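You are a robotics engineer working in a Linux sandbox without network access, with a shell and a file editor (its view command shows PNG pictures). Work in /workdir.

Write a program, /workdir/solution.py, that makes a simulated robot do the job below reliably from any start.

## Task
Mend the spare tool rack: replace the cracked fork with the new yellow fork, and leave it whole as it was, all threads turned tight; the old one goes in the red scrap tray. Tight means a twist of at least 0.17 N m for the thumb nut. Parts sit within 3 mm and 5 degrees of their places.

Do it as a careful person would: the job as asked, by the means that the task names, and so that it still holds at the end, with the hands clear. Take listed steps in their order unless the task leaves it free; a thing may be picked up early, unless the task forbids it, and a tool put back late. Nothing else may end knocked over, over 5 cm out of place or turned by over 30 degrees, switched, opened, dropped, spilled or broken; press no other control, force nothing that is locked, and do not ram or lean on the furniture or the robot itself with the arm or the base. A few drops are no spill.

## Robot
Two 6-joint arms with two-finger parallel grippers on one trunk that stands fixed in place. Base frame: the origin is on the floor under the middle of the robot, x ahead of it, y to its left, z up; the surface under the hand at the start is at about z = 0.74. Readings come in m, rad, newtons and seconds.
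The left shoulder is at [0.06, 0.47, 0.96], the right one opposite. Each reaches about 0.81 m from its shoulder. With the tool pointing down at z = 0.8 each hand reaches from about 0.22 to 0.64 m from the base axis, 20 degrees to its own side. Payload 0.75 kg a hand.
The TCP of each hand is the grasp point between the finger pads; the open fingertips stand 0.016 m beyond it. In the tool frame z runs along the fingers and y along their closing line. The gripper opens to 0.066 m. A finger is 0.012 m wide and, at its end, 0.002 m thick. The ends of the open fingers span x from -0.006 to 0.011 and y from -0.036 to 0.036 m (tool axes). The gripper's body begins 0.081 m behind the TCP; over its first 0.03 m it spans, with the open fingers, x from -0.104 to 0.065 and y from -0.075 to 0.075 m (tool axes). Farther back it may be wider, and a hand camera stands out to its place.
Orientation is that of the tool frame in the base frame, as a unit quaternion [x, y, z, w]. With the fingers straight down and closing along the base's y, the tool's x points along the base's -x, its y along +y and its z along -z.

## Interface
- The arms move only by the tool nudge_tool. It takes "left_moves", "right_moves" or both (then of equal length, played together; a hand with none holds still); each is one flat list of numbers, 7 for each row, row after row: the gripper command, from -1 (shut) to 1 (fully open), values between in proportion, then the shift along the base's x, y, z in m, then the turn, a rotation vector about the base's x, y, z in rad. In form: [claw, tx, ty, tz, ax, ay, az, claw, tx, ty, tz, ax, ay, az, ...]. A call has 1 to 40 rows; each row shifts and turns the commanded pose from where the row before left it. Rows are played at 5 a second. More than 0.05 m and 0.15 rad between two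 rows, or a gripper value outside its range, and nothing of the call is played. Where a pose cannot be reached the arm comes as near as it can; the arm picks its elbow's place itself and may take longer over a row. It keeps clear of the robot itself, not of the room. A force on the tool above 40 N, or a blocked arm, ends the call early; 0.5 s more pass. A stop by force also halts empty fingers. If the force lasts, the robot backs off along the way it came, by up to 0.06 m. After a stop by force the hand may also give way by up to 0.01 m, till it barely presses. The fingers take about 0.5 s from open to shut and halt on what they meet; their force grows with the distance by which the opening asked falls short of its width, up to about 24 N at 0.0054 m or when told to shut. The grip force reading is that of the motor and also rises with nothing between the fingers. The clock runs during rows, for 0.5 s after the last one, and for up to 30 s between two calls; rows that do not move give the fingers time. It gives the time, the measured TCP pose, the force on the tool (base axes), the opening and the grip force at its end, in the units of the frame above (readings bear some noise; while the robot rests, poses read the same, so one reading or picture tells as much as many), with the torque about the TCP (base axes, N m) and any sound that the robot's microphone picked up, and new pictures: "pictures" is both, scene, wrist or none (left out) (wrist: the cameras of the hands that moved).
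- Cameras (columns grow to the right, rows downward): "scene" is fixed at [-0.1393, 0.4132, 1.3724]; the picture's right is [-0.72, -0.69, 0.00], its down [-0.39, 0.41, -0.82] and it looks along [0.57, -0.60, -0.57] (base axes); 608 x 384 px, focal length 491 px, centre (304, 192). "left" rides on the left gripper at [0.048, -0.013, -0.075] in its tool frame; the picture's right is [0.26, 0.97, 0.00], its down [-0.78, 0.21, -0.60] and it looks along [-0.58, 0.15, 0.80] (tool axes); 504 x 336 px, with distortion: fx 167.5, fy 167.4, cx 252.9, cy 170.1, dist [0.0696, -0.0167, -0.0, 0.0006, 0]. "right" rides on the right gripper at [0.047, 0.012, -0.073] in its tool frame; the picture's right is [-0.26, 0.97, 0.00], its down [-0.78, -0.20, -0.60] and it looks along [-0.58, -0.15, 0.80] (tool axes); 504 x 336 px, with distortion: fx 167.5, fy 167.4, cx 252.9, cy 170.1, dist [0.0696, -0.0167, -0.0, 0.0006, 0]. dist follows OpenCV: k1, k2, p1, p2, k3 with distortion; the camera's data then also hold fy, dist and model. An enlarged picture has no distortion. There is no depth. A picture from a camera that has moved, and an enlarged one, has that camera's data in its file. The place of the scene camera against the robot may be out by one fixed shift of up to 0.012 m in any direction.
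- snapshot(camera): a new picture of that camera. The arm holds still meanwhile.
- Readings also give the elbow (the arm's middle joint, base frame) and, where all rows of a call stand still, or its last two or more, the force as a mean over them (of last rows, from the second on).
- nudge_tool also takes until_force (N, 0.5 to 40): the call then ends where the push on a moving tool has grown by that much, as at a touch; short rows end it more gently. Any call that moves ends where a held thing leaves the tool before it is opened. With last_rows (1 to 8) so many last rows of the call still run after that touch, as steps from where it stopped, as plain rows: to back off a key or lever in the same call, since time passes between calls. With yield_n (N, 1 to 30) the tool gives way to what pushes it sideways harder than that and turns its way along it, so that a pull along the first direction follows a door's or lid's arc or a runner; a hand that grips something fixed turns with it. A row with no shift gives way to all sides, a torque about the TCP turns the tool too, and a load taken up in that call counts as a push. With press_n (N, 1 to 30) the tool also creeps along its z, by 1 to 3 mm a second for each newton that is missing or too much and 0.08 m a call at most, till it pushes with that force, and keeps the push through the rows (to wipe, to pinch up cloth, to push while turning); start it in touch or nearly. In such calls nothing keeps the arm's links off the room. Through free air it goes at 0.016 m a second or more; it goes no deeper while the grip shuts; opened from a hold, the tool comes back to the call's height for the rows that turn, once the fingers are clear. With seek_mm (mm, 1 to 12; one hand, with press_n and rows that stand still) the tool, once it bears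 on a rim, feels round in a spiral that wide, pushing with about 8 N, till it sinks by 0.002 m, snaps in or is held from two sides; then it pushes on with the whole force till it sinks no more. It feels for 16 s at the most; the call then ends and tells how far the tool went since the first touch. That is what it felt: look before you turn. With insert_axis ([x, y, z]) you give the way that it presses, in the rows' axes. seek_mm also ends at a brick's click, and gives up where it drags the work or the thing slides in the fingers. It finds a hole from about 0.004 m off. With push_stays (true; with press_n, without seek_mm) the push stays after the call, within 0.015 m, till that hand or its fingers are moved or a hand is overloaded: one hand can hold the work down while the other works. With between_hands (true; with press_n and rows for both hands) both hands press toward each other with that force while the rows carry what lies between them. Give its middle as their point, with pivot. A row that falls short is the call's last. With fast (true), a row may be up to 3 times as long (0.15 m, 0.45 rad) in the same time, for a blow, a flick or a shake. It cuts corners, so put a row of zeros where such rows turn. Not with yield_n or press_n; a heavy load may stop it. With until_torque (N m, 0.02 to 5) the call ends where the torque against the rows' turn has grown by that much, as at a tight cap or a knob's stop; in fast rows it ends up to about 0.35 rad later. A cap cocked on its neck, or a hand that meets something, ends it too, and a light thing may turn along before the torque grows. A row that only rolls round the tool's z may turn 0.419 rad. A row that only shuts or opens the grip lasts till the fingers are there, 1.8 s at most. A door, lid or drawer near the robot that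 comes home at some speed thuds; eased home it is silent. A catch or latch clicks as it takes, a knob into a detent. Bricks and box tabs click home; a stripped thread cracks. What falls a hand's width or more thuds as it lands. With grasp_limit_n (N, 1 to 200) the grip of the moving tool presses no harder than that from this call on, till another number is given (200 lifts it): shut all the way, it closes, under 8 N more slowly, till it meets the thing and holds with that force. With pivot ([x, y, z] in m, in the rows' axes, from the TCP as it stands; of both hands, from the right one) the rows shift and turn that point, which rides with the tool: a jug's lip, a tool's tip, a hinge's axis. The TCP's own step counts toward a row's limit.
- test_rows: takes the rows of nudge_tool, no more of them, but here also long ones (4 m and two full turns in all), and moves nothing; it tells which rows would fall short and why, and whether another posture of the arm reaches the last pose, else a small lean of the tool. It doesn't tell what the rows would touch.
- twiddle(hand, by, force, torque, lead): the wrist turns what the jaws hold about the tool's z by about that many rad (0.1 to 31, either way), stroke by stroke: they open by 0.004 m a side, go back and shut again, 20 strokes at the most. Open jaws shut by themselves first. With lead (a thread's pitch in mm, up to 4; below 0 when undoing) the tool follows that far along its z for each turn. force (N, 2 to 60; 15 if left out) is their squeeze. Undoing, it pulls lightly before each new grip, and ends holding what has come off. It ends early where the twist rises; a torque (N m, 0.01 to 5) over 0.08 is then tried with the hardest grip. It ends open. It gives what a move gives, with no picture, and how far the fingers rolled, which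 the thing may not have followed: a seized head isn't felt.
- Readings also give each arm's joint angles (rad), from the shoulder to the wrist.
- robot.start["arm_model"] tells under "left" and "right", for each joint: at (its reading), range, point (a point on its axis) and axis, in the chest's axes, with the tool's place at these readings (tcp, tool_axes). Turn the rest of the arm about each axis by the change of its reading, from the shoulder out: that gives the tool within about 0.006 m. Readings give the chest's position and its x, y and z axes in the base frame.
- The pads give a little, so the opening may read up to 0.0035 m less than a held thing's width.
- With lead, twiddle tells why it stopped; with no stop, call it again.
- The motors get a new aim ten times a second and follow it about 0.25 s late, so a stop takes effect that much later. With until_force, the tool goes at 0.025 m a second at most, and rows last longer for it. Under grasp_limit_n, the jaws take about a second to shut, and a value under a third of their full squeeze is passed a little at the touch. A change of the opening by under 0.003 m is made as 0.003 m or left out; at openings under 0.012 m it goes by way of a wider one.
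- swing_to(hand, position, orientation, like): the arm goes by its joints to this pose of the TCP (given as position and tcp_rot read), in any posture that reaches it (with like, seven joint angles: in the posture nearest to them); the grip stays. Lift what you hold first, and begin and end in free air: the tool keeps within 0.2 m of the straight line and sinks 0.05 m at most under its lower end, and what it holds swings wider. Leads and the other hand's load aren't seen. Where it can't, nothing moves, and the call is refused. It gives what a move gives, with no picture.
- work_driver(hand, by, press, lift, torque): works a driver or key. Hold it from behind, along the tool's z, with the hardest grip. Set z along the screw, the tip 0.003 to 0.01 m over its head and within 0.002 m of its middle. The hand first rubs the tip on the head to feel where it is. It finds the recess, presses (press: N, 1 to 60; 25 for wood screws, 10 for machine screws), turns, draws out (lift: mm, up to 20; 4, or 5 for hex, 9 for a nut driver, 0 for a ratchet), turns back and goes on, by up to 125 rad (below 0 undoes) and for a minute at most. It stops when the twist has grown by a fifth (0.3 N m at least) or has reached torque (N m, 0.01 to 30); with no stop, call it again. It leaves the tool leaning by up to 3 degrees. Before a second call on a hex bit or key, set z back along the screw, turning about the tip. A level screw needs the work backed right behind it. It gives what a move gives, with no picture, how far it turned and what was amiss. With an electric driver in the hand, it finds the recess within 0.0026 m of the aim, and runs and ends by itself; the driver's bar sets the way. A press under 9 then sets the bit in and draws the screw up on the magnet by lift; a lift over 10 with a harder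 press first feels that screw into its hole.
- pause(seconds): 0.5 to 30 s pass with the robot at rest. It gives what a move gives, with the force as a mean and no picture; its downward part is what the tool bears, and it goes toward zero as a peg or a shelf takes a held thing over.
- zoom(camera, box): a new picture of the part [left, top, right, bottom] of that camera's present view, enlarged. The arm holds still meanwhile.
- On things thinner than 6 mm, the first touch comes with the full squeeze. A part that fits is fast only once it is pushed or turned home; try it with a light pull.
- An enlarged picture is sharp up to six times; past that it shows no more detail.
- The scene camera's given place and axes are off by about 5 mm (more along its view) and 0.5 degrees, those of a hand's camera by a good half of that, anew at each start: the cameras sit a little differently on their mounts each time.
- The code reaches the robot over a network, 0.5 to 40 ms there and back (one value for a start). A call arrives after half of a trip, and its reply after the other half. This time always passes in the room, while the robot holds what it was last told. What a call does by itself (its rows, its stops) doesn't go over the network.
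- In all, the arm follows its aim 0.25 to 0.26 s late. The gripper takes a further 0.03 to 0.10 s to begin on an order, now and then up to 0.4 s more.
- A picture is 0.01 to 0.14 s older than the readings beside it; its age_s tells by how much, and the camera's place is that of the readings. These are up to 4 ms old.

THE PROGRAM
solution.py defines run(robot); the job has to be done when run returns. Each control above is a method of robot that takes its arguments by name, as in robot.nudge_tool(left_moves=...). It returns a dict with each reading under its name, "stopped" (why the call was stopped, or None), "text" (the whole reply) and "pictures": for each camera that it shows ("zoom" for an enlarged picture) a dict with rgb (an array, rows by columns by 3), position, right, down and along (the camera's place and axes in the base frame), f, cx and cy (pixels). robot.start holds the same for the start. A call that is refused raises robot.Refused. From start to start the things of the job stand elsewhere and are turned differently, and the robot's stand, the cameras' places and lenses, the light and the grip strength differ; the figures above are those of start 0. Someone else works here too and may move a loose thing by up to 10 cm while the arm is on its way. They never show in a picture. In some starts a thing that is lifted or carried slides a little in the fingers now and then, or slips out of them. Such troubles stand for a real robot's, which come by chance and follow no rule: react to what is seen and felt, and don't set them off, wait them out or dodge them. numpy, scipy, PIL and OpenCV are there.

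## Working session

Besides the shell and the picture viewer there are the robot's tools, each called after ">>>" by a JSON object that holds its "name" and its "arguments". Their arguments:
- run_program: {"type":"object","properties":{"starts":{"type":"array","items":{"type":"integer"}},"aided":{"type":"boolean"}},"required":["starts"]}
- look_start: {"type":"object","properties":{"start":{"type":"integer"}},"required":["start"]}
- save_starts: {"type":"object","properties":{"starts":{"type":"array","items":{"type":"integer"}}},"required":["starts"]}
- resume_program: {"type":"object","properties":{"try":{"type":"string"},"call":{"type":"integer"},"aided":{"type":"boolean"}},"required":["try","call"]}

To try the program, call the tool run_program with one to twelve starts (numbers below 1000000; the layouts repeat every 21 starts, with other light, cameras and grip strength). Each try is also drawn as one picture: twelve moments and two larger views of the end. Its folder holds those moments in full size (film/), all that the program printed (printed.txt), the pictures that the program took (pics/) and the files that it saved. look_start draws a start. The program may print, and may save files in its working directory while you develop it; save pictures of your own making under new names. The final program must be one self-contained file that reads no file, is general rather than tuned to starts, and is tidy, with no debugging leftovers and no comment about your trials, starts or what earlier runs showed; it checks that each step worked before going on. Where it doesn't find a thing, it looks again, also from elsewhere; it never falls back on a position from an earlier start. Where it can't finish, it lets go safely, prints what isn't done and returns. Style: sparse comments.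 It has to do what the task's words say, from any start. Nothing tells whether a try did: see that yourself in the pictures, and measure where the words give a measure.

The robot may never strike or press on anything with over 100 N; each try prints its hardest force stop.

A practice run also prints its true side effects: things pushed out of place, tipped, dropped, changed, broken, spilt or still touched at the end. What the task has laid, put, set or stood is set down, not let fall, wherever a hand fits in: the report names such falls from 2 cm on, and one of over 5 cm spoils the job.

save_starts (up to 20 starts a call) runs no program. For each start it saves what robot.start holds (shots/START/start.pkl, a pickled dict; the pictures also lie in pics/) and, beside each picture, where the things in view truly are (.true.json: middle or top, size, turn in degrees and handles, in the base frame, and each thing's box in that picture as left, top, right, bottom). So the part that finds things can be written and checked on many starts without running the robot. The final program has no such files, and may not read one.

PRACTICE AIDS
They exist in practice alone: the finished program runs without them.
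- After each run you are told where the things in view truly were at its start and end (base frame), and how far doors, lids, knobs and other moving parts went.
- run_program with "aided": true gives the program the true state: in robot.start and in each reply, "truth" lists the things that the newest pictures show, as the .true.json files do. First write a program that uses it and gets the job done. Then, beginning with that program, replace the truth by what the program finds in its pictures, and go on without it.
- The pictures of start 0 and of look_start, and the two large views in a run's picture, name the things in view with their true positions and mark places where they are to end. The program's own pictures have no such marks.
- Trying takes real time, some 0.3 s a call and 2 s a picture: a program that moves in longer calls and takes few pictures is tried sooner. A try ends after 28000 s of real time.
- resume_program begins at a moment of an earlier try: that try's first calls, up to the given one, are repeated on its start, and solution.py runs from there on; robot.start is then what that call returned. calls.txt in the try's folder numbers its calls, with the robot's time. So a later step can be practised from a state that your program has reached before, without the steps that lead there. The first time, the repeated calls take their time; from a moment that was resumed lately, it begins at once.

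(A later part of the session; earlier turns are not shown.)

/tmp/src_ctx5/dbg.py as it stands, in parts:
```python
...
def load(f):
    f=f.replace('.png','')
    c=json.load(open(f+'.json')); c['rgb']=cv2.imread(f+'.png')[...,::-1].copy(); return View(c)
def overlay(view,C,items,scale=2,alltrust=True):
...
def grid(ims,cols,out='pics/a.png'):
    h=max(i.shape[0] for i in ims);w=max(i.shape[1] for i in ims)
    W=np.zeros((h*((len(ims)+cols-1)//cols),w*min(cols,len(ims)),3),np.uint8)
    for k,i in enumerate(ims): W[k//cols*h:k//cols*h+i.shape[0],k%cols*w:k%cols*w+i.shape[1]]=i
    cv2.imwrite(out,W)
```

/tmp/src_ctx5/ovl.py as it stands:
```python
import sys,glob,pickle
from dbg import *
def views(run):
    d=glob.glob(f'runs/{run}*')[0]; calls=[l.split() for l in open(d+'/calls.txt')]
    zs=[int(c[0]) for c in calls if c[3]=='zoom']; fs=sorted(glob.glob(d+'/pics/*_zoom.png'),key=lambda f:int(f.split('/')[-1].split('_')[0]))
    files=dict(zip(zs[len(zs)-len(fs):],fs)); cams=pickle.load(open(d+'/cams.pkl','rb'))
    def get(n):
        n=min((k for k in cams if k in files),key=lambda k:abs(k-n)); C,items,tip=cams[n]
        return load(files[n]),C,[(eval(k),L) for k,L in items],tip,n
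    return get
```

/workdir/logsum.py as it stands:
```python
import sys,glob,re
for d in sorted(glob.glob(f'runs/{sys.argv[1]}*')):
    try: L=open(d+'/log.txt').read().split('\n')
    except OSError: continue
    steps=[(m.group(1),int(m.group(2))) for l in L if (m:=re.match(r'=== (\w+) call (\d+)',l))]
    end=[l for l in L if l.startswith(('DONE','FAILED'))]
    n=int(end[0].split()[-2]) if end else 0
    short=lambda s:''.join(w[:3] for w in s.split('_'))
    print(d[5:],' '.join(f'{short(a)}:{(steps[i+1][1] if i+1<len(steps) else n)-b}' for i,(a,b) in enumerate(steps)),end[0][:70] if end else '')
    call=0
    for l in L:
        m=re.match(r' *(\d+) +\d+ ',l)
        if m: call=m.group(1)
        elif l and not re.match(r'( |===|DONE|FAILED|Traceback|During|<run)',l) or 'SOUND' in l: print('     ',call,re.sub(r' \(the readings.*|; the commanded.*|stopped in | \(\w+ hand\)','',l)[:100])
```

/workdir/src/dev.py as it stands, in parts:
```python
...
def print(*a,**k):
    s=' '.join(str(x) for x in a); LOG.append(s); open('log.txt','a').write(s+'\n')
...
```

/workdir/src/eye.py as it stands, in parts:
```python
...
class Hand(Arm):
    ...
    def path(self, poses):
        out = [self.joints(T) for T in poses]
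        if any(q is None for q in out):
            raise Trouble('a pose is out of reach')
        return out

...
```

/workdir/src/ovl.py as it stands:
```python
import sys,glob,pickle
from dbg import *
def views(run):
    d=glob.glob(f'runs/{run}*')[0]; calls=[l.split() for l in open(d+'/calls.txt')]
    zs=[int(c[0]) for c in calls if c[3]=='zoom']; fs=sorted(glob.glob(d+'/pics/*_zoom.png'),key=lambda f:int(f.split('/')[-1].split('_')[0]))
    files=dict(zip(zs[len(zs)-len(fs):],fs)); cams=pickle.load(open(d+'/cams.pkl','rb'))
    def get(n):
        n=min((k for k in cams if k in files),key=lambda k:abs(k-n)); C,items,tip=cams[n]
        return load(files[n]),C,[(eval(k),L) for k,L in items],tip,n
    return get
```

>>> {"name": "run_program", "arguments": {"starts": [116,117,118,119,120,121,122,123,124,125], "aided": true}}

```text
start 116: the program ran to its end; ended at 2062 s after 971 calls; force stops 0; side effects: none; picture: runs/045_start116/film.png
truly, at the start (base frame, m): yellow fork middle [0.447, 0.111, 0.849], turned 90.0 degrees; clamp strip middle [0.465, 0.111, 0.858], turned -90.0 degrees; spare tool holder middle [0.408, 0.111, 0.849], turned -90.0 degrees; yellow fork middle [0.351, 0.247, 0.744], turned 155.0 degrees; clamp strip middle [0.465, 0.003, 0.858], turned -90.0 degrees; spare tool holder middle [0.408, 0.003, 0.849], turned -90.0 degrees; yellow fork middle [0.447, -0.106, 0.849], turned 90.0 degrees; clamp strip middle [0.465, -0.106, 0.858], turned -90.0 degrees; spare tool holder middle [0.408, -0.106, 0.849], turned -90.0 degrees; thumb nut middle [0.465, 0.134, 0.869], turned -90.0 degrees; thumb nut middle [0.465, 0.09, 0.869], turned -90.0 degrees; thumb nut middle [0.465, 0.025, 0.869], turned -90.0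 degrees; thumb nut middle [0.465, -0.019, 0.869], turned -90.0 degrees; thumb nut middle [0.465, -0.083, 0.869], turned -90.0 degrees; thumb nut middle [0.465, -0.127, 0.869], turned -90.0 degrees; cracked fork middle [0.447, 0.003, 0.849], turned 90.0 degrees
truly, at the end (base frame, m): yellow fork middle [0.447, 0.111, 0.849], turned 90.0 degrees; clamp strip middle [0.465, 0.111, 0.858], turned -90.0 degrees; spare tool holder middle [0.408, 0.111, 0.849], turned -90.0 degrees; yellow fork middle [0.447, 0.004, 0.849], turned 89.0 degrees; clamp strip middle [0.465, 0.004, 0.858], turned -90.0 degrees; spare tool holder middle [0.372, 0.127, 0.763], turned 155.0 degrees; yellow fork middle [0.447, -0.106, 0.849], turned 90.0 degrees; clamp strip middle [0.465, -0.106, 0.858], turned -90.0 degrees; spare tool holder middle [0.408, -0.106, 0.849], turned -90.0 degrees; thumb nut middle [0.465, 0.134, 0.869], turned -90.0 degrees; thumb nut middle [0.465, 0.09, 0.869], turned -90.0 degrees; thumb nut middle [0.465, 0.025, 0.869], turned -64.0 degrees; thumb nut middle [0.465, -0.019, 0.869], turned -59.0 degrees; thumb nut middle [0.465, -0.083, 0.869], turned -90.0 degrees; thumb nut middle [0.465, -0.127, 0.869], turned -90.0 degrees; cracked fork middle [0.349, -0.275, 0.748], turned -90.0 degrees
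FAILED Gone('the tool holder is lost') ['the tool holder is not in its seat'] 971 2061.8 | cpu 119

start 117: the program ran to its end; ended at 2438 s after 1251 calls; force stops 0; side effects: none; picture: runs/045_start117/film.png
truly, at the start (base frame, m): yellow fork middle [0.447, 0.111, 0.849], turned 90.0 degrees; clamp strip middle [0.465, 0.111, 0.858], turned -90.0 degrees; spare tool holder middle [0.408, 0.111, 0.849], turned -90.0 degrees; yellow fork middle [0.398, 0.273, 0.744], turned 126.0 degrees; clamp strip middle [0.465, 0.003, 0.858], turned -90.0 degrees; spare tool holder middle [0.408, 0.003, 0.849], turned -90.0 degrees; yellow fork middle [0.447, -0.106, 0.849], turned 90.0 degrees; clamp strip middle [0.465, -0.106, 0.858], turned -90.0 degrees; spare tool holder middle [0.408, -0.106, 0.849], turned -90.0 degrees; thumb nut middle [0.465, 0.134, 0.869], turned -90.0 degrees; thumb nut middle [0.465, 0.09, 0.869], turned -90.0 degrees; thumb nut middle [0.465, 0.025, 0.869], turned -90.0 degrees; thumb nut middle [0.465, -0.019, 0.869], turned -90.0 degrees; thumb nut middle [0.465, -0.083, 0.869], turned -90.0 degrees; thumb nut middle [0.465, -0.127, 0.869], turned -90.0 degrees; cracked fork middle [0.447, 0.003, 0.849], turned 90.0 degrees
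truly, at the end (base frame, m): yellow fork middle [0.447, 0.111, 0.849], turned 90.0 degrees; clamp strip middle [0.465, 0.111, 0.858], turned -90.0 degrees; spare tool holder middle [0.408, 0.111, 0.849], turned -90.0 degrees; yellow fork middle [0.448, 0.004, 0.849], turned 90.0 degrees; clamp strip middle [0.466, 0.004, 0.858], turned -90.0 degrees; spare tool holder middle [0.408, 0.004, 0.849], turned -89.0 degrees; yellow fork middle [0.447, -0.106, 0.849], turned 90.0 degrees; clamp strip middle [0.465, -0.106, 0.858], turned -90.0 degrees; spare tool holder middle [0.408, -0.106, 0.849], turned -90.0 degrees; thumb nut middle [0.465, 0.134, 0.869], turned -90.0 degrees; thumb nut middle [0.465, 0.09, 0.869], turned -90.0 degrees; thumb nut middle [0.465, 0.025, 0.869], turned -151.0 degrees; thumb nut middle [0.465, -0.019, 0.869], turned 65.0 degrees; thumb nut middle [0.465, -0.083, 0.869], turned -90.0 degrees; thumb nut middle [0.465, -0.127, 0.869], turned -90.0 degrees; cracked fork middle [0.353, -0.276, 0.748], turned -91.0 degrees
truly, parts that move: left sprung finger turns from 0 (shut) to 16 (open) degrees: -0 at the start, -0 to -0 on the way, -0 at the end
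DONE [] 1251 2438.4 | cpu 137

start 118: the program ran to its end; ended at 3260 s after 1865 calls; force stops 0; side effects: none; picture: runs/045_start118/film.png
truly, at the start (base frame, m): yellow fork middle [0.497, 0.112, 0.849], turned 90.0 degrees; clamp strip middle [0.515, 0.112, 0.858], turned -90.0 degrees; spare tool holder middle [0.458, 0.112, 0.849], turned -90.0 degrees; yellow fork middle [0.504, 0.28, 0.744], turned 132.0 degrees; clamp strip middle [0.515, 0.003, 0.858], turned -90.0 degrees; spare tool holder middle [0.458, 0.003, 0.849], turned -90.0 degrees; yellow fork middle [0.497, -0.105, 0.849], turned 90.0 degrees; clamp strip middle [0.515, -0.105, 0.858], turned -90.0 degrees; spare tool holder middle [0.458, -0.105, 0.849], turned -90.0 degrees; thumb nut middle [0.515, 0.134, 0.869], turned -90.0 degrees; thumb nut middle [0.515, 0.09, 0.869], turned -90.0 degrees; thumb nut middle [0.515, 0.025, 0.869], turned -90.0 degrees; thumb nut middle [0.515, -0.019, 0.869], turned -90.0 degrees; thumb nut middle [0.515, -0.083, 0.869], turned -90.0 degrees; thumb nut middle [0.515, -0.127, 0.869], turned -90.0 degrees; cracked fork middle [0.497, 0.003, 0.849], turned 90.0 degrees
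truly, at the end (base frame, m): yellow fork middle [0.497, 0.112, 0.849], turned 90.0 degrees; clamp strip middle [0.515, 0.112, 0.858], turned -90.0 degrees; spare tool holder middle [0.458, 0.112, 0.849], turned -90.0 degrees; yellow fork middle [0.498, 0.004, 0.849], turned 90.0 degrees; clamp strip middle [0.515, 0.003, 0.858], turned -90.0 degrees; spare tool holder middle [0.459, 0.004, 0.849], turned -89.0 degrees; yellow fork middle [0.497, -0.105, 0.849], turned 90.0 degrees; clamp strip middle [0.515, -0.105, 0.858], turned -90.0 degrees; spare tool holder middle [0.458, -0.105, 0.849], turned -90.0 degrees; thumb nut middle [0.515, 0.134, 0.869], turned -90.0 degrees; thumb nut middle [0.515, 0.09, 0.869], turned -90.0 degrees; thumb nut middle [0.515, 0.025, 0.869], turned 5.0 degrees; thumb nut middle [0.515, -0.019, 0.869], turned -41.0 degrees; thumb nut middle [0.515, -0.083, 0.869], turned -90.0 degrees; thumb nut middle [0.515, -0.127, 0.869], turned -90.0 degrees; cracked fork middle [0.403, -0.275, 0.748], turned -90.0 degrees
DONE [] 1865 3260.4 | cpu 130

start 119: the program ran to its end; ended at 2240 s after 1086 calls; force stops 0; side effects: none; picture: runs/045_start119/film.png
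truly, at the start (base frame, m): yellow fork middle [0.447, 0.212, 0.849], turned 90.0 degrees; clamp strip middle [0.465, 0.212, 0.858], turned -90.0 degrees; spare tool holder middle [0.408, 0.212, 0.849], turned -90.0 degrees; yellow fork middle [0.341, 0.275, 0.744], turned -116.0 degrees; clamp strip middle [0.465, 0.103, 0.858], turned -90.0 degrees; spare tool holder middle [0.408, 0.103, 0.849], turned -90.0 degrees; yellow fork middle [0.447, -0.005, 0.849], turned 90.0 degrees; clamp strip middle [0.465, -0.005, 0.858], turned -90.0 degrees; spare tool holder middle [0.408, -0.005, 0.849], turned -90.0 degrees; thumb nut middle [0.465, 0.234, 0.869], turned -90.0 degrees; thumb nut middle [0.465, 0.19, 0.869], turned -90.0 degrees; thumb nut middle [0.465, 0.125, 0.869], turned -90.0 degrees; thumb nut middle [0.465, 0.081, 0.869], turned -90.0 degrees; thumb nut middle [0.465, 0.017, 0.869], turned -90.0 degrees; thumb nut middle [0.465, -0.027, 0.869], turned -90.0 degrees; cracked fork middle [0.447, 0.103, 0.849], turned 90.0 degrees
truly, at the end (base frame, m): yellow fork middle [0.447, 0.212, 0.849], turned 90.0 degrees; clamp strip middle [0.465, 0.212, 0.858], turned -90.0 degrees; spare tool holder middle [0.408, 0.212, 0.849], turned -90.0 degrees; yellow fork middle [0.448, 0.102, 0.849], turned 90.0 degrees; clamp strip middle [0.466, 0.102, 0.858], turned -90.0 degrees; spare tool holder middle [0.408, 0.103, 0.849], turned -90.0 degrees; yellow fork middle [0.447, -0.005, 0.849], turned 90.0 degrees; clamp strip middle [0.465, -0.005, 0.858], turned -90.0 degrees; spare tool holder middle [0.408, -0.005, 0.849], turned -90.0 degrees; thumb nut middle [0.465, 0.234, 0.869], turned -90.0 degrees; thumb nut middle [0.465, 0.19, 0.869], turned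 -90.0 degrees; thumb nut middle [0.465, 0.125, 0.869], turned 37.0 degrees; thumb nut middle [0.465, 0.081, 0.869], turned 66.0 degrees; thumb nut middle [0.465, 0.017, 0.869], turned -90.0 degrees; thumb nut middle [0.465, -0.027, 0.869], turned -90.0 degrees; cracked fork middle [0.354, -0.174, 0.748], turned -90.0 degrees
DONE [] 1086 2240.1 | cpu 203

start 120: the program ran to its end; ended at 1621 s after 856 calls; force stops 0; side effects: none; picture: runs/045_start120/film.png
truly, at the start (base frame, m): yellow fork middle [0.447, 0.162, 0.849], turned 90.0 degrees; clamp strip middle [0.465, 0.162, 0.858], turned -90.0 degrees; spare tool holder middle [0.408, 0.162, 0.849], turned -90.0 degrees; yellow fork middle [0.344, 0.079, 0.744], turned -76.0 degrees; clamp strip middle [0.465, 0.053, 0.858], turned -90.0 degrees; spare tool holder middle [0.408, 0.053, 0.849], turned -90.0 degrees; yellow fork middle [0.447, -0.055, 0.849], turned 90.0 degrees; clamp strip middle [0.465, -0.055, 0.858], turned -90.0 degrees; spare tool holder middle [0.408, -0.055, 0.849], turned -90.0 degrees; thumb nut middle [0.465, 0.184, 0.869], turned -90.0 degrees; thumb nut middle [0.465, 0.14, 0.869], turned -90.0 degrees; thumb nut middle [0.465, 0.075, 0.869], turned -90.0 degrees; thumb nut middle [0.465, 0.031, 0.869], turned -90.0 degrees; thumb nut middle [0.465, -0.033, 0.869], turned -90.0 degrees; thumb nut middle [0.465, -0.077, 0.869], turned -90.0 degrees; cracked fork middle [0.447, 0.053, 0.849], turned 90.0 degrees
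truly, at the end (base frame, m): yellow fork middle [0.305, 0.049, 0.744], turned -131.0 degrees; clamp strip middle [0.303, 0.27, 0.744], turned -169.0 degrees; spare tool holder middle [0.383, -0.325, 0.763], turned 89.0 degrees; yellow fork middle [0.447, -0.055, 0.849], turned 90.0 degrees; clamp strip middle [0.465, -0.055, 0.858], turned -90.0 degrees; spare tool holder middle [0.408, -0.055, 0.849], turned -90.0 degrees; thumb nut middle [0.28, 0.168, 0.747], turned -33.0 degrees; thumb nut middle [0.304, 0.226, 0.747], turned -59.0 degrees; thumb nut middle [0.465, -0.033, 0.869], turned -90.0 degrees; thumb nut middle [0.465, -0.077, 0.869], turned -90.0 degrees; cracked fork middle [0.282, -0.093, 0.744], turned -11.0 degrees; red scrap tray top [0.368, -0.227, 0.744], turned -90.0 degrees; long arbor middle [0.328, -0.457, 0.835], turned -90.0 degrees; long arbor middle [0.418, -0.457, 0.835], turned -65.0 degrees; arbor stand middle [0.373, -0.457, 0.78], turned -90.0 degrees; scrap tray middle [0.368, -0.227, 0.755], turned -90.0 degrees
FAILED Trouble('the fingers do not get hold of the new fork') ['the cracked fork is not in the scrap tray', 'the new fork is not on the rack', 'the clamp strip is not in its place', 'the thumb nuts ar | cpu 119

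start 121: the program ran to its end; ended at 1902 s after 886 calls; force stops 0; side effects: none; picture: runs/045_start121/film.png
truly, at the start (base frame, m): yellow fork middle [0.273, 0.36, 0.849], turned 135.0 degrees; clamp strip middle [0.285, 0.372, 0.858], turned -45.0 degrees; spare tool holder middle [0.245, 0.332, 0.849], turned -45.0 degrees; yellow fork middle [0.288, 0.145, 0.744], turned 35.0 degrees; clamp strip middle [0.362, 0.296, 0.858], turned -45.0 degrees; spare tool holder middle [0.322, 0.255, 0.849], turned -45.0 degrees; yellow fork middle [0.426, 0.206, 0.849], turned 135.0 degrees; clamp strip middle [0.439, 0.219, 0.858], turned -45.0 degrees; spare tool holder middle [0.398, 0.179, 0.849], turned -45.0 degrees; thumb nut middle [0.27, 0.388, 0.869], turned -45.0 degrees; thumb nut middle [0.301, 0.357, 0.869], turned -45.0 degrees; thumb nut middle [0.346, 0.311, 0.869], turned -45.0 degrees; thumb nut middle [0.378, 0.28, 0.869], turned -45.0 degrees; thumb nut middle [0.423, 0.234, 0.869], turned -45.0 degrees; thumb nut middle [0.454, 0.203, 0.869], turned -45.0 degrees; cracked fork middle [0.349, 0.283, 0.849], turned 135.0 degrees
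truly, at the end (base frame, m): yellow fork middle [0.273, 0.36, 0.849], turned 135.0 degrees; clamp strip middle [0.285, 0.372, 0.858], turned -45.0 degrees; spare tool holder middle [0.245, 0.332, 0.849], turned -45.0 degrees; yellow fork middle [0.349, 0.282, 0.849], turned 134.0 degrees; clamp strip middle [0.362, 0.295, 0.858], turned -45.0 degrees; spare tool holder middle [0.322, 0.255, 0.849], turned -46.0 degrees; yellow fork middle [0.426, 0.206, 0.849], turned 135.0 degrees; clamp strip middle [0.439, 0.219, 0.858], turned -45.0 degrees; spare tool holder middle [0.398, 0.179, 0.849], turned -45.0 degrees; thumb nut middle [0.27, 0.388, 0.869], turned -45.0 degrees; thumb nut middle [0.301, 0.357, 0.869], turned -45.0 degrees; thumb nut middle [0.346, 0.311, 0.869], turned 70.0 degrees; thumb nut middle [0.378, 0.28, 0.869], turned 82.0 degrees; thumb nut middle [0.423, 0.234, 0.869], turned -45.0 degrees; thumb nut middle [0.454, 0.203, 0.869], turned -45.0 degrees; cracked fork middle [0.481, 0.017, 0.748], turned -46.0 degrees
DONE [] 886 1901.8 | cpu 134

start 122: the program ran to its end; ended at 1194 s after 507 calls; force stops 0; side effects: none; picture: runs/045_start122/film.png
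truly, at the start (base frame, m): yellow fork middle [0.447, 0.061, 0.849], turned 90.0 degrees; clamp strip middle [0.465, 0.061, 0.858], turned -90.0 degrees; spare tool holder middle [0.408, 0.061, 0.849], turned -90.0 degrees; yellow fork middle [0.31, 0.134, 0.744], turned 48.0 degrees; clamp strip middle [0.465, -0.047, 0.858], turned -90.0 degrees; spare tool holder middle [0.408, -0.047, 0.849], turned -90.0 degrees; yellow fork middle [0.447, -0.156, 0.849], turned 90.0 degrees; clamp strip middle [0.465, -0.156, 0.858], turned -90.0 degrees; spare tool holder middle [0.408, -0.156, 0.849], turned -90.0 degrees; thumb nut middle [0.465, 0.084, 0.869], turned -90.0 degrees; thumb nut middle [0.465, 0.04, 0.869], turned -90.0 degrees; thumb nut middle [0.465, -0.025, 0.869], turned -90.0 degrees; thumb nut middle [0.465, -0.069, 0.869], turned -90.0 degrees; thumb nut middle [0.465, -0.133, 0.869], turned -90.0 degrees; thumb nut middle [0.465, -0.177, 0.869], turned -90.0 degrees; cracked fork middle [0.447, -0.047, 0.849], turned 90.0 degrees
truly, at the end (base frame, m): yellow fork middle [0.447, 0.061, 0.849], turned 90.0 degrees; clamp strip middle [0.465, 0.061, 0.858], turned -90.0 degrees; spare tool holder middle [0.408, 0.062, 0.849], turned -90.0 degrees; yellow fork middle [0.448, -0.046, 0.849], turned 90.0 degrees; clamp strip middle [0.465, -0.047, 0.858], turned -90.0 degrees; spare tool holder middle [0.337, 0.189, 0.763], turned -180.0 degrees; yellow fork middle [0.447, -0.156, 0.849], turned 90.0 degrees; clamp strip middle [0.465, -0.156, 0.858], turned -90.0 degrees; spare tool holder middle [0.408, -0.156, 0.849], turned -90.0 degrees; thumb nut middle [0.465, 0.084, 0.869], turned -90.0 degrees; thumb nut middle [0.465, 0.04, 0.869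], turned -90.0 degrees; thumb nut middle [0.374, 0.018, 0.75], turned -167.0 degrees; thumb nut middle [0.283, -0.126, 0.747], turned 130.0 degrees; thumb nut middle [0.465, -0.133, 0.869], turned -90.0 degrees; thumb nut middle [0.465, -0.177, 0.869], turned -90.0 degrees; cracked fork middle [0.351, -0.328, 0.748], turned -91.0 degrees
truly, parts that move: right sprung finger turns from 0 (shut) to 16 (open) degrees: -0 at the start, -0 to -0 on the way, -0 at the end; left sprung finger turns from 0 (shut) to 16 (open) degrees: -0 at the start, -0 to -0 on the way, -0 at the end; left sprung finger turns from 0 (shut) to 16 (open) degrees: -0 at the start, -0 to -0 on the way, -0 at the end; left sprung finger turns from 0 (shut) to 16 (open) degrees: -0 at the start, -0 to -0 on the way, -0 at the end; left sprung finger turns from 0 (shut) to 16 (open) degrees: -0 at the start, -0 to -0 on the way, -0 at the end; right sprung finger turns from 0 (shut) to 16 (open) degrees: -0 at the start, -0 to -0 on the way, -0 at the end; right sprung finger turns from 0 (shut) to 16 (open) degrees: -0 at the start, -0 to -0 on the way, -0 at the end; right sprung finger turns from 0 (shut) to 16 (open) degrees: -0 at the start, -0 to -0 on the way, -0 at the end
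FAILED Trouble('the thumb nut lies out of reach') ['the thumb nuts are not both tight', 'the tool holder is not in its seat'] 507 1193.5 | cpu 138

start 123: the program ran to its end; ended at 2598 s after 1457 calls; force stops 0; side effects: none; picture: runs/045_start123/film.png
truly, at the start (base frame, m): yellow fork middle [0.497, 0.111, 0.849], turned 90.0 degrees; clamp strip middle [0.515, 0.111, 0.858], turned -90.0 degrees; spare tool holder middle [0.458, 0.111, 0.849], turned -90.0 degrees; yellow fork middle [0.393, 0.063, 0.744], turned -41.0 degrees; clamp strip middle [0.515, 0.003, 0.858], turned -90.0 degrees; spare tool holder middle [0.458, 0.003, 0.849], turned -90.0 degrees; yellow fork middle [0.497, -0.106, 0.849], turned 90.0 degrees; clamp strip middle [0.515, -0.106, 0.858], turned -90.0 degrees; spare tool holder middle [0.458, -0.106, 0.849], turned -90.0 degrees; thumb nut middle [0.515, 0.134, 0.869], turned -90.0 degrees; thumb nut middle [0.515, 0.09, 0.869], turned -90.0 degrees; thumb nut middle [0.515, 0.025, 0.869], turned -90.0 degrees; thumb nut middle [0.515, -0.019, 0.869], turned -90.0 degrees; thumb nut middle [0.515, -0.083, 0.869], turned -90.0 degrees; thumb nut middle [0.515, -0.127, 0.869], turned -90.0 degrees; cracked fork middle [0.497, 0.003, 0.849], turned 90.0 degrees
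truly, at the end (base frame, m): yellow fork middle [0.497, 0.111, 0.849], turned 90.0 degrees; clamp strip middle [0.515, 0.111, 0.858], turned -90.0 degrees; spare tool holder middle [0.458, 0.111, 0.849], turned -90.0 degrees; yellow fork middle [0.498, 0.003, 0.849], turned 90.0 degrees; clamp strip middle [0.515, 0.004, 0.858], turned -89.0 degrees; spare tool holder middle [0.458, 0.003, 0.849], turned -90.0 degrees; yellow fork middle [0.497, -0.106, 0.849], turned 90.0 degrees; clamp strip middle [0.515, -0.106, 0.858], turned -90.0 degrees; spare tool holder middle [0.458, -0.106, 0.849], turned -90.0 degrees; thumb nut middle [0.515, 0.134, 0.869], turned -90.0 degrees; thumb nut middle [0.515, 0.09, 0.869], turned -90.0 degrees; thumb nut middle [0.515, 0.025, 0.869], turned 56.0 degrees; thumb nut middle [0.515, -0.019, 0.869], turned -26.0 degrees; thumb nut middle [0.515, -0.083, 0.869], turned -90.0 degrees; thumb nut middle [0.515, -0.127, 0.869], turned -90.0 degrees; cracked fork middle [0.403, -0.279, 0.748], turned -89.0 degrees
DONE [] 1457 2598.4 | cpu 133

start 124: the program ran to its end; ended at 1356 s after 630 calls; force stops 0; side effects: none; picture: runs/045_start124/film.png
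truly, at the start (base frame, m): yellow fork middle [0.447, 0.162, 0.849], turned 90.0 degrees; clamp strip middle [0.465, 0.162, 0.858], turned -90.0 degrees; spare tool holder middle [0.408, 0.162, 0.849], turned -90.0 degrees; yellow fork middle [0.473, 0.316, 0.744], turned -90.0 degrees; clamp strip middle [0.465, 0.053, 0.858], turned -90.0 degrees; spare tool holder middle [0.408, 0.053, 0.849], turned -90.0 degrees; yellow fork middle [0.447, -0.055, 0.849], turned 90.0 degrees; clamp strip middle [0.465, -0.055, 0.858], turned -90.0 degrees; spare tool holder middle [0.408, -0.055, 0.849], turned -90.0 degrees; thumb nut middle [0.465, 0.184, 0.869], turned -90.0 degrees; thumb nut middle [0.465, 0.14, 0.869], turned -90.0 degrees; thumb nut middle [0.465, 0.075, 0.869], turned -90.0 degrees; thumb nut middle [0.465, 0.031, 0.869], turned -90.0 degrees; thumb nut middle [0.465, -0.033, 0.869], turned -90.0 degrees; thumb nut middle [0.465, -0.077, 0.869], turned -90.0 degrees; cracked fork middle [0.447, 0.053, 0.849], turned 90.0 degrees
truly, at the end (base frame, m): yellow fork middle [0.447, 0.162, 0.849], turned 90.0 degrees; clamp strip middle [0.465, 0.162, 0.858], turned -90.0 degrees; spare tool holder middle [0.408, 0.162, 0.849], turned -90.0 degrees; yellow fork middle [0.496, 0.302, 0.744], turned -88.0 degrees; clamp strip middle [0.304, 0.069, 0.744], turned -130.0 degrees; spare tool holder middle [0.376, -0.322, 0.763], turned -90.0 degrees; yellow fork middle [0.447, -0.055, 0.849], turned 90.0 degrees; clamp strip middle [0.465, -0.055, 0.858], turned -90.0 degrees; spare tool holder middle [0.408, -0.055, 0.849], turned -90.0 degrees; thumb nut middle [0.465, 0.184, 0.869], turned -90.0 degrees; thumb nut middle [0.465, 0.14, 0.869],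 turned -90.0 degrees; thumb nut middle [0.284, 0.129, 0.747], turned 73.0 degrees; thumb nut middle [0.304, 0.191, 0.747], turned 42.0 degrees; thumb nut middle [0.465, -0.033, 0.869], turned -90.0 degrees; thumb nut middle [0.465, -0.077, 0.869], turned -90.0 degrees; cracked fork middle [0.285, -0.03, 0.744], turned -90.0 degrees
FAILED Trouble('the fingers do not get hold of the new fork') ['the cracked fork is not in the scrap tray', 'the new fork is not on the rack', 'the clamp strip is not in its place', 'the thumb nuts ar | cpu 95

start 125: the program ran to its end; ended at 2150 s after 990 calls; force stops 0; side effects: none; picture: runs/045_start125/film.png
truly, at the start (base frame, m): yellow fork middle [0.447, 0.161, 0.849], turned 90.0 degrees; clamp strip middle [0.465, 0.161, 0.858], turned -90.0 degrees; spare tool holder middle [0.408, 0.161, 0.849], turned -90.0 degrees; yellow fork middle [0.342, 0.194, 0.744], turned 94.0 degrees; clamp strip middle [0.465, 0.053, 0.858], turned -90.0 degrees; spare tool holder middle [0.408, 0.053, 0.849], turned -90.0 degrees; yellow fork middle [0.447, -0.056, 0.849], turned 90.0 degrees; clamp strip middle [0.465, -0.056, 0.858], turned -90.0 degrees; spare tool holder middle [0.408, -0.056, 0.849], turned -90.0 degrees; thumb nut middle [0.465, 0.184, 0.869], turned -90.0 degrees; thumb nut middle [0.465, 0.14, 0.869], turned -90.0 degrees; thumb nut middle [0.465, 0.075, 0.869], turned -90.0 degrees; thumb nut middle [0.465, 0.031, 0.869], turned -90.0 degrees; thumb nut middle [0.465, -0.033, 0.869], turned -90.0 degrees; thumb nut middle [0.465, -0.077, 0.869], turned -90.0 degrees; cracked fork middle [0.447, 0.053, 0.849], turned 90.0 degrees
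truly, at the end (base frame, m): yellow fork middle [0.447, 0.161, 0.849], turned 90.0 degrees; clamp strip middle [0.465, 0.161, 0.858], turned -90.0 degrees; spare tool holder middle [0.408, 0.161, 0.849], turned -90.0 degrees; yellow fork middle [0.447, 0.052, 0.849], turned 90.0 degrees; clamp strip middle [0.466, 0.052, 0.858], turned -90.0 degrees; spare tool holder middle [0.409, 0.052, 0.849], turned -90.0 degrees; yellow fork middle [0.447, -0.056, 0.849], turned 90.0 degrees; clamp strip middle [0.465, -0.056, 0.858], turned -90.0 degrees; spare tool holder middle [0.408, -0.056, 0.849], turned -90.0 degrees; thumb nut middle [0.465, 0.184, 0.869], turned -90.0 degrees; thumb nut middle [0.465, 0.14, 0.869], turned -90.0 degrees; thumb nut middle [0.465, 0.075, 0.869], turned 17.0 degrees; thumb nut middle [0.465, 0.031, 0.869], turned -84.0 degrees; thumb nut middle [0.465, -0.033, 0.869], turned -90.0 degrees; thumb nut middle [0.465, -0.077, 0.869], turned -90.0 degrees; cracked fork middle [0.351, -0.222, 0.748], turned -92.0 degrees
DONE [] 990 2150.0 | cpu 179
```

```bash
cd /workdir; python3 logsum.py 045 | cut -c1-330
```

```text
045_start116 stanew:41 pulhol:18 offhol:2 hanovelef:18 holasi:3 disthu:92 disthu:100 discla:42 discra:48 mounew:65 moucla:52 tigthu:169 tigthu:233 brihol:39 FAILED Gone('the tool holder is lost') ['the tool holder is not in its
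      954    SOUND 958 ['heard: thud']
      954 left hand: row 1: the held thing left the tool
      954 the tool holder is not where it should be
045_start117 stanew:47 pulhol:17 offhol:2 hanovelef:20 holasi:4 disthu:113 disthu:92 discla:49 discra:55 mounew:80 moucla:56 tigthu:233 tigthu:225 brihol:24 hanhol:36 seahol:143 dis:2 DONE [] 1251 2438.4
045_start118 stanew:37 pulhol:18 offhol:2 hanovelef:18 holasi:3 disthu:183 disthu:182 discla:44 discra:56 mounew:77 moucla:57 tigthu:345 tigthu:585 brihol:29 hanhol:31 seahol:143 dis:2 DONE [] 1865 3260.4
045_start119 stanew:127 pulhol:14 offhol:2 hanoverig:17 holasi:3 disthu:66 disthu:75 discla:40 discra:37 mounew:56 moucla:49 tigthu:206 tigthu:178 brihol:31 hanhol:36 seahol:48 dis:46 DONE [] 1086 2240.1
      81 a pose is out of reach
      137 left hand: row 6: the held thing left the tool
      137 the new fork is not where it should be
045_start120 stanew:43 pulhol:18 offhol:2 hanoverig:20 holasi:3 disthu:75 disthu:80 discla:55 discra:46 mounew:463 FAILED Trouble('the fingers do not get hold of the new fork') ['the cr
      493 the fingers do not get hold of the new fork
      589 left hand: row 5: the held thing left the tool
      589 the new fork is not where it should be
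      709 the fingers do not get hold of the new fork
045_start121 stanew:42 pulhol:14 offhol:2 hanoverig:19 holasi:3 disthu:61 disthu:60 discla:37 discra:45 mounew:48 moucla:45 tigthu:162 tigthu:154 brihol:25 hanhol:46 seahol:69 dis:2 DONE [] 886 1901.8
045_start122 stanew:45 pulhol:21 offhol:2 hanovelef:17 holasi:3 disthu:80 disthu:72 discla:38 discra:45 mounew:50 moucla:48 tigthu:37 FAILED Trouble('the thumb nut lies out of reach') ['the thumb nuts are
      202 right hand: row 17: the held thing left the tool
      202 the thumb nut is not where it should be
      469 the thumb nut lies out of reach
      469 the thumb nut lies out of reach
045_start123 stanew:52 pulhol:17 offhol:2 hanovelef:24 holasi:4 disthu:122 disthu:254 discla:75 discra:48 mounew:56 moucla:96 tigthu:260 tigthu:239 brihol:23 hanhol:33 seahol:99 dis:2 DONE [] 1457 2598.4
      473 right hand: row 4: the held thing left the tool
      475 the thumb nut is not where it should be
045_start124 stanew:0 pulhol:14 offhol:2 hanoverig:19 holasi:4 disthu:68 disthu:70 discla:44 discra:40 mounew:316 FAILED Trouble('the fingers do not get hold of the new fork') ['the cr
      403 the fingers do not get hold of the new fork
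      499 the fingers do not get hold of the new fork
045_start125 stanew:38 pulhol:12 offhol:2 hanoverig:19 holasi:4 disthu:70 disthu:73 discla:39 discra:41 mounew:49 moucla:57 tigthu:130 tigthu:202 brihol:24 hanhol:36 seahol:94 dis:47 DONE [] 990 2150.0
      583 the thumb nut is not where it should be
```

```bash
cd /workdir; for s in 120 124; do sed -n '/=== mount_new/,$p' runs/045_start$s/log.txt | grep -v "look " | awk '{$1=$1};1' | cut -c1-175 | head -14; done
```

```text
=== mount_new call 393 t 980
measure 397 new fork 0.97 [-0.1 2.1 0.2] [0. 0. 0.3]
measure 400 new fork 0.97 [ 0.4 -0.1 -0.3] [-0. 0. -0.]
measure 404 new fork 0.99 [ 0.1 0.1 -0.3] [-0. 0. -0.1]
414 1010 down [ 0.2 -0.9 4.8] [-0.1 -0.1 0.3] w65.9 | [-177.1 27.2 -101.5] [ 0.3 -0.1 139.3] | ['[-175. 25. -100.] yaw 139 tilt 0']
measure 420 new fork 0.97 [-0.6 0.3 -0.2] [-0. 0. 0.1]
measure 427 new fork 0.99 [ 0.5 -0.1 0.1] [-0. 0. -0.]
430 1028 down [ 1. -1.5 4.9] [-0.2 -0.2 0.1] w65.9 | [-177.1 26.9 -101.6] [ 0.2 -0.1 139.4] | ['[-174. 23. -100.] yaw 139 tilt 0']
measure 436 new fork 0.97 [-2.6 0.9 -0. ] [0. 0. 0.1]
measure 439 new fork 0.99 [-0.1 0.1 -0.2] [-0. -0. -0.]
443 1043 down [ 1. -1.1 5.2] [-0.1 -0.2 0.2] w65.9 | [-175.7 24.5 -101.8] [ 0.2 -0.1 139.5] | ['[-172. 22. -100.] yaw 140 tilt 0']
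measure 448 new fork 1.00 [-2. 0.3 0.1] [0. 0. 0.2]
measure 451 new fork 0.99 [ 0.1 -0.2 0. ] [-0. 0. -0.]
461 1065 down [ 0.7 -0.5 4.9] [0. 0. 0.2] w65.9 | [-174.3 23.2 -101.6] [ 0.1 -0.1 139.6] | ['[-172. 21. -100.] yaw 140 tilt 0']
=== mount_new call 314 t 854
measure 319 new fork 0.96 [ 1.2 -2.5 0.3] [-0. -0. 0.6]
measure 322 new fork 0.92 [ 0.1 -0.5 -0.2] [-0. -0. 0.2]
measure 326 new fork 0.92 [-0.1 -0. -0.6] [-0. -0.1 -0. ]
332 886 down [ 0.5 -0.3 4.4] [-0.3 -0.1 -0.4] w65.8 | [ 4.1 264.6 -101.1] [ 0.2 -0. 180. ] | ['[ 8. 263. -100.] yaw -180 tilt 0']
measure 337 new fork 0.92 [-0.2 0.3 0.1] [ 0. -0. -0.1]
measure 340 new fork 0.95 [ 0. 0.1 -0.2] [-0. -0.1 -0.1]
345 902 down [ 0.9 -0.3 4.6] [-0.3 -0.4 0.1] w65.8 | [ 4.3 264.2 -101.2] [ 0.4 -0.1 179.8] | ['[ 8. 262. -100.] yaw -180 tilt 0']
measure 351 new fork 0.94 [-0.2 0.3 0.2] [ 0. -0. 0.]
measure 354 new fork 0.95 [ 0.1 -0. -0.3] [-0. -0.1 -0. ]
360 920 down [ 1.8 -0.4 4.8] [-0.2 -0.4 -0.4] w65.8 | [ 4.4 264. -101.3] [ 0.6 -0.1 179.8] | ['[ 10. 262. -100.] yaw -180 tilt 0']
measure 366 new fork 0.94 [-1.4 0.8 0.2] [ 0. -0. -0.]
measure 369 new fork 0.96 [-0.1 -0. -0.1] [-0. -0.1 0. ]
375 937 down [ 1. -0.6 4.9] [-0.2 -0.2 -0.1] w65.8 | [ 5.9 263.2 -101.3] [ 0.7 -0.1 179.9] | ['[ 12. 260. -100.] yaw -180 tilt 0']
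```

```bash
cd /workdir && python3 - <<'EOF'
import sys; sys.path.insert(0,'src')
from ovl import *
ims=[]
for run,ns in (('045_start120',(427,)),('045_start124',(340,))):
    get=views(run)
    for n in ns:
        v,C,items,tip,n=get(n); im=overlay(v,C,items,1.6); cv2.putText(im,str(n),(4,14),0,.5,(255,255,0)); ims.append(im)
grid(ims,2)
EOF
```

```text
(no output)
```

View /workdir/pics/a.png

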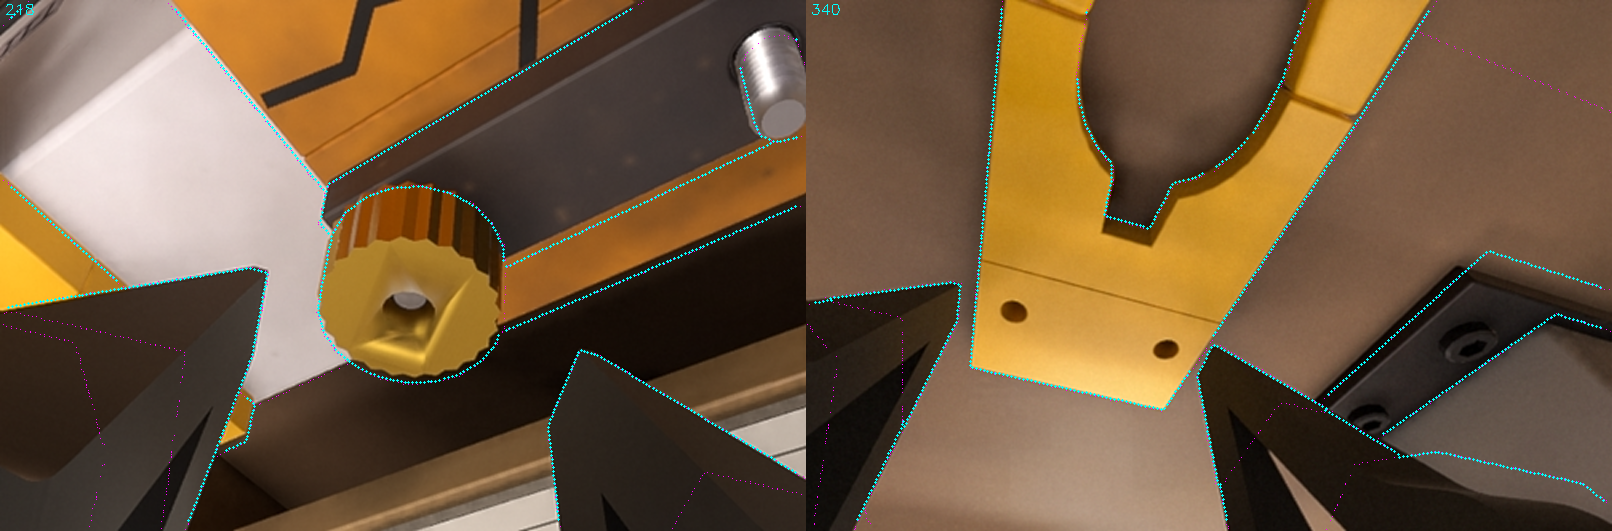

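```bash
cd /workdir && cat > downs.py <<'EOF'
import glob,re,sys
import numpy as np
for f in sorted(sum((glob.glob(f'runs/{r}*/log.txt') for r in sys.argv[1:]),[])):
    out=[]; step=''; last=None
    for l in open(f):
        if l.startswith('==='): step=l.split()[1]
        m=re.match(r' *\d+ +\d+ down +\[(.*?)\] \[(.*?)\] w([\d.]+) \| \[(.*?)\] \[(.*?)\]',l)
        if m and float(m.group(3))>60 and ('new' in step or 'crack' in step):
            d,a,P,R=[np.array(m.group(k).split(),float) for k in (1,2,4,5)]; y=np.radians(R[2])
            if step!=last: out.append('|'+step[:3]+step.split('_')[1][:3]); last=step
            out.append('%+.1f%s'%(d[1]*np.cos(y)-d[0]*np.sin(y),'x' if d[2]>3.5 else '*'))
    print(f.split('/')[1][-3:],' '.join(out)[:200])
EOF
python3 downs.py 033 036 045
```

```text
100 |discra +0.4* |mounew -0.3*
101 |stanew +0.6* |discra +1.1* |mounew -0.3*
102 |stanew -0.6*
103 |discra -1.1x +0.1* |mounew +0.9*
104 |discra -0.2* |mounew -0.2*
105 |discra +1.6x +2.9x +3.3x +3.7x +2.1x +2.2* -0.5x +0.4x +0.3* |mounew +0.6*
106 |discra +0.9* |mounew +2.9x +4.9x +3.4x +2.8x +4.0x +3.3x +0.7*
107 |discra -0.3* |mounew +0.2*
108 
109 |discra -0.1* |mounew +0.6*
110 |discra +0.4* |mounew +0.4*
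111 
102 |stanew +0.2* |discra -0.5* |mounew +0.2*
108 |discra +0.2* |mounew +1.2*
112 |stanew +0.4*
113 |discra +0.8* |mounew +3.1x +1.3x -0.2*
114 |discra -0.9*
115 |discra -0.1* |mounew -0.2*
116 |discra +0.8* |mounew -0.1*
117 |discra +0.4* |mounew +4.7x +0.8*
118 |discra +0.0* |mounew +1.4*
119 |stanew +0.3x +0.7* |discra +1.0* |mounew -1.0*
120 |discra +0.8* |mounew +0.6x +0.5x +0.2x -0.1x +0.1x +1.2x +0.8x +0.6x +0.0x +0.2x +0.0* +0.5x +0.7x +0.3x +0.8x -0.4x -0.2x +0.1x -0.0x +0.2x +0.2x +0.0x +0.8x
121 |discra +0.5* |mounew +0.3*
122 |discra +0.2* |mounew +0.0*
123 |discra -1.0* |mounew +1.5*
124 |discra +0.4* |mounew +0.3x +0.3x +0.4x +0.6x -0.3x -0.1x -0.1x +0.6x +0.7x +0.3x +0.3x +0.5x +1.2x +0.3x +0.8x +0.9x +1.8x -0.4x
125 |discra -0.6* |mounew -0.1*
```

```bash
cd /workdir && grep -h " down " runs/033_start106/log.txt runs/036_start113/log.txt runs/045_start117/log.txt runs/045_start119/log.txt | grep "w6[56]" | awk '{$1=$1};1' | cut -c1-60 | awk '/ [3-9]\.[0-9]\] \[/' | head -8; python3 - <<'EOF'
import sys,pickle; sys.path.insert(0,'src')
from job import *
np.set_printoptions(precision=1,suppress=True,linewidth=170)
def recs(run):
    f=open(f'runs/{run}/servo.pkl','rb')
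    while True:
        try: yield pickle.load(f)
        except EOFError: return
for run,a,b in (('045_start124',326,334),('045_start120',424,431)):
    for r in recs(run):
        if a<=r['n']<=b and 'tip' in r: T=r['tip']; print(r['n'],T[:3,3]*1000,'tilt %.0f side %.1f'%(np.degrees(np.arccos(-T[2,2])),np.degrees(np.arcsin(T[2,1]))),'F',r['force'],'dq',(r['q']-r['aim'][0][-1])*1000 if r['aim'] else '')
EOF
ls runs/045_start124/pics | sed 's/.*_//' | sort | uniq -c;  ls runs/045_start120/pics | sed 's/.*_//' | sort | uniq -c
```

```text
456 1029 down [ 2.1 -2. 4.8] [-0.3 -0.7 -0.2] w66.0 | [-98.6
471 1048 down [ 3.9 -2.9 4.1] [-0.6 -0.8 -0.1] w66.0 | [-97.
489 1071 down [ 2.8 -1.9 4.6] [-0.3 -0.4 0. ] w65.9 | [-93.5
502 1087 down [ 2.6 -1.2 4.9] [-0.6 -0.6 0. ] w65.7 | [-90.8
521 1112 down [ 3.5 -2. 4.2] [-0.5 -0.7 -0.3] w66.0 | [-87.8
538 1134 down [ 2.1 -2.8 4.4] [-0.7 -0.5 -0.2] w65.9 | [-86.
332 860 down [3.1 3.6 6.7] [ 0.3 -0.8 0.5] w65.9 | [-125.1 -
352 884 down [0.7 1.4 6.3] [ 0.2 -0.3 0.4] w65.9 | [-122. -4
327 [ -9.2 265.2 -89.3] tilt 12 side -0.2 F [-1.   0.6 -7.3] dq [-0.1  5.8 -3.1 -2.5  2.6  2.3]
328 [ -7.7 264.4 -91.6] tilt 12 side -0.0 F [ 2.5 -0.7  4.3] dq [ 0.2 -2.4 -0.2 -1.3 -3.2  5.9]
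329 [ -7.3 264.2 -87.4] tilt 12 side 0.1 F [ 8.1 -2.6 -7.1] dq [-0.2 -1.1  0.3  0.3 -7.4  4.5]
331 [ -8.6 264.9 -92.6] tilt 12 side -0.2 F [-11.2   3.8   2. ] dq [-0.3  1.  -1.7 -1.5  1.2  5.6]
332 [ -8.4 264.3 -96.6] tilt 12 side 0.3 F [-1.9  1.2 10.2] dq [-1.  -9.9  0.4  2.5  6.8 -8.9]
334 [ -8.4 265.3 -77.3] tilt 12 side 0.1 F [ 0.3  0.9 -8.5] dq [-0.2  1.3  0.3 -4.6 -0.3 -1.9]
425 [-187.5   34.6  -92.7] tilt 12 side 0.0 F [-1.6  2.5 -2.3] dq [ 1.4  0.3  1.6  1.3 -3.1  3.9]
426 [-187.3   34.4  -92.5] tilt 12 side 0.0 F [-1.9  1.7 -2.6] dq [ 1.2  0.7  0.   1.2 -1.9  3.9]
428 [-187.2   35.2  -87.1] tilt 12 side 0.1 F [  5.3 -10.2  -5.5] dq [ 0.2 -4.1  3.9  0.7 -3.3 -3. ]
429 [-187.2   35.4  -92.9] tilt 12 side 0.0 F [-5.5  9.6  3.1] dq [ 0.4 -1.3  1.7  0.1 -1.2 -4.4]
430 [-186.    33.9  -96.6] tilt 12 side 0.0 F [-7.9 10.9 11. ] dq [ 0.1 -8.7 -3.6 -0.5  7.   2.6]
     33 left.json
     33 left.png
      5 right.json
      5 right.png
      1 scene.json
      1 scene.png
     94 zoom.json
     94 zoom.png
     41 left.json
     41 left.png
      5 right.json
      5 right.png
      1 scene.json
      1 scene.png
    112 zoom.json
    112 zoom.png
```

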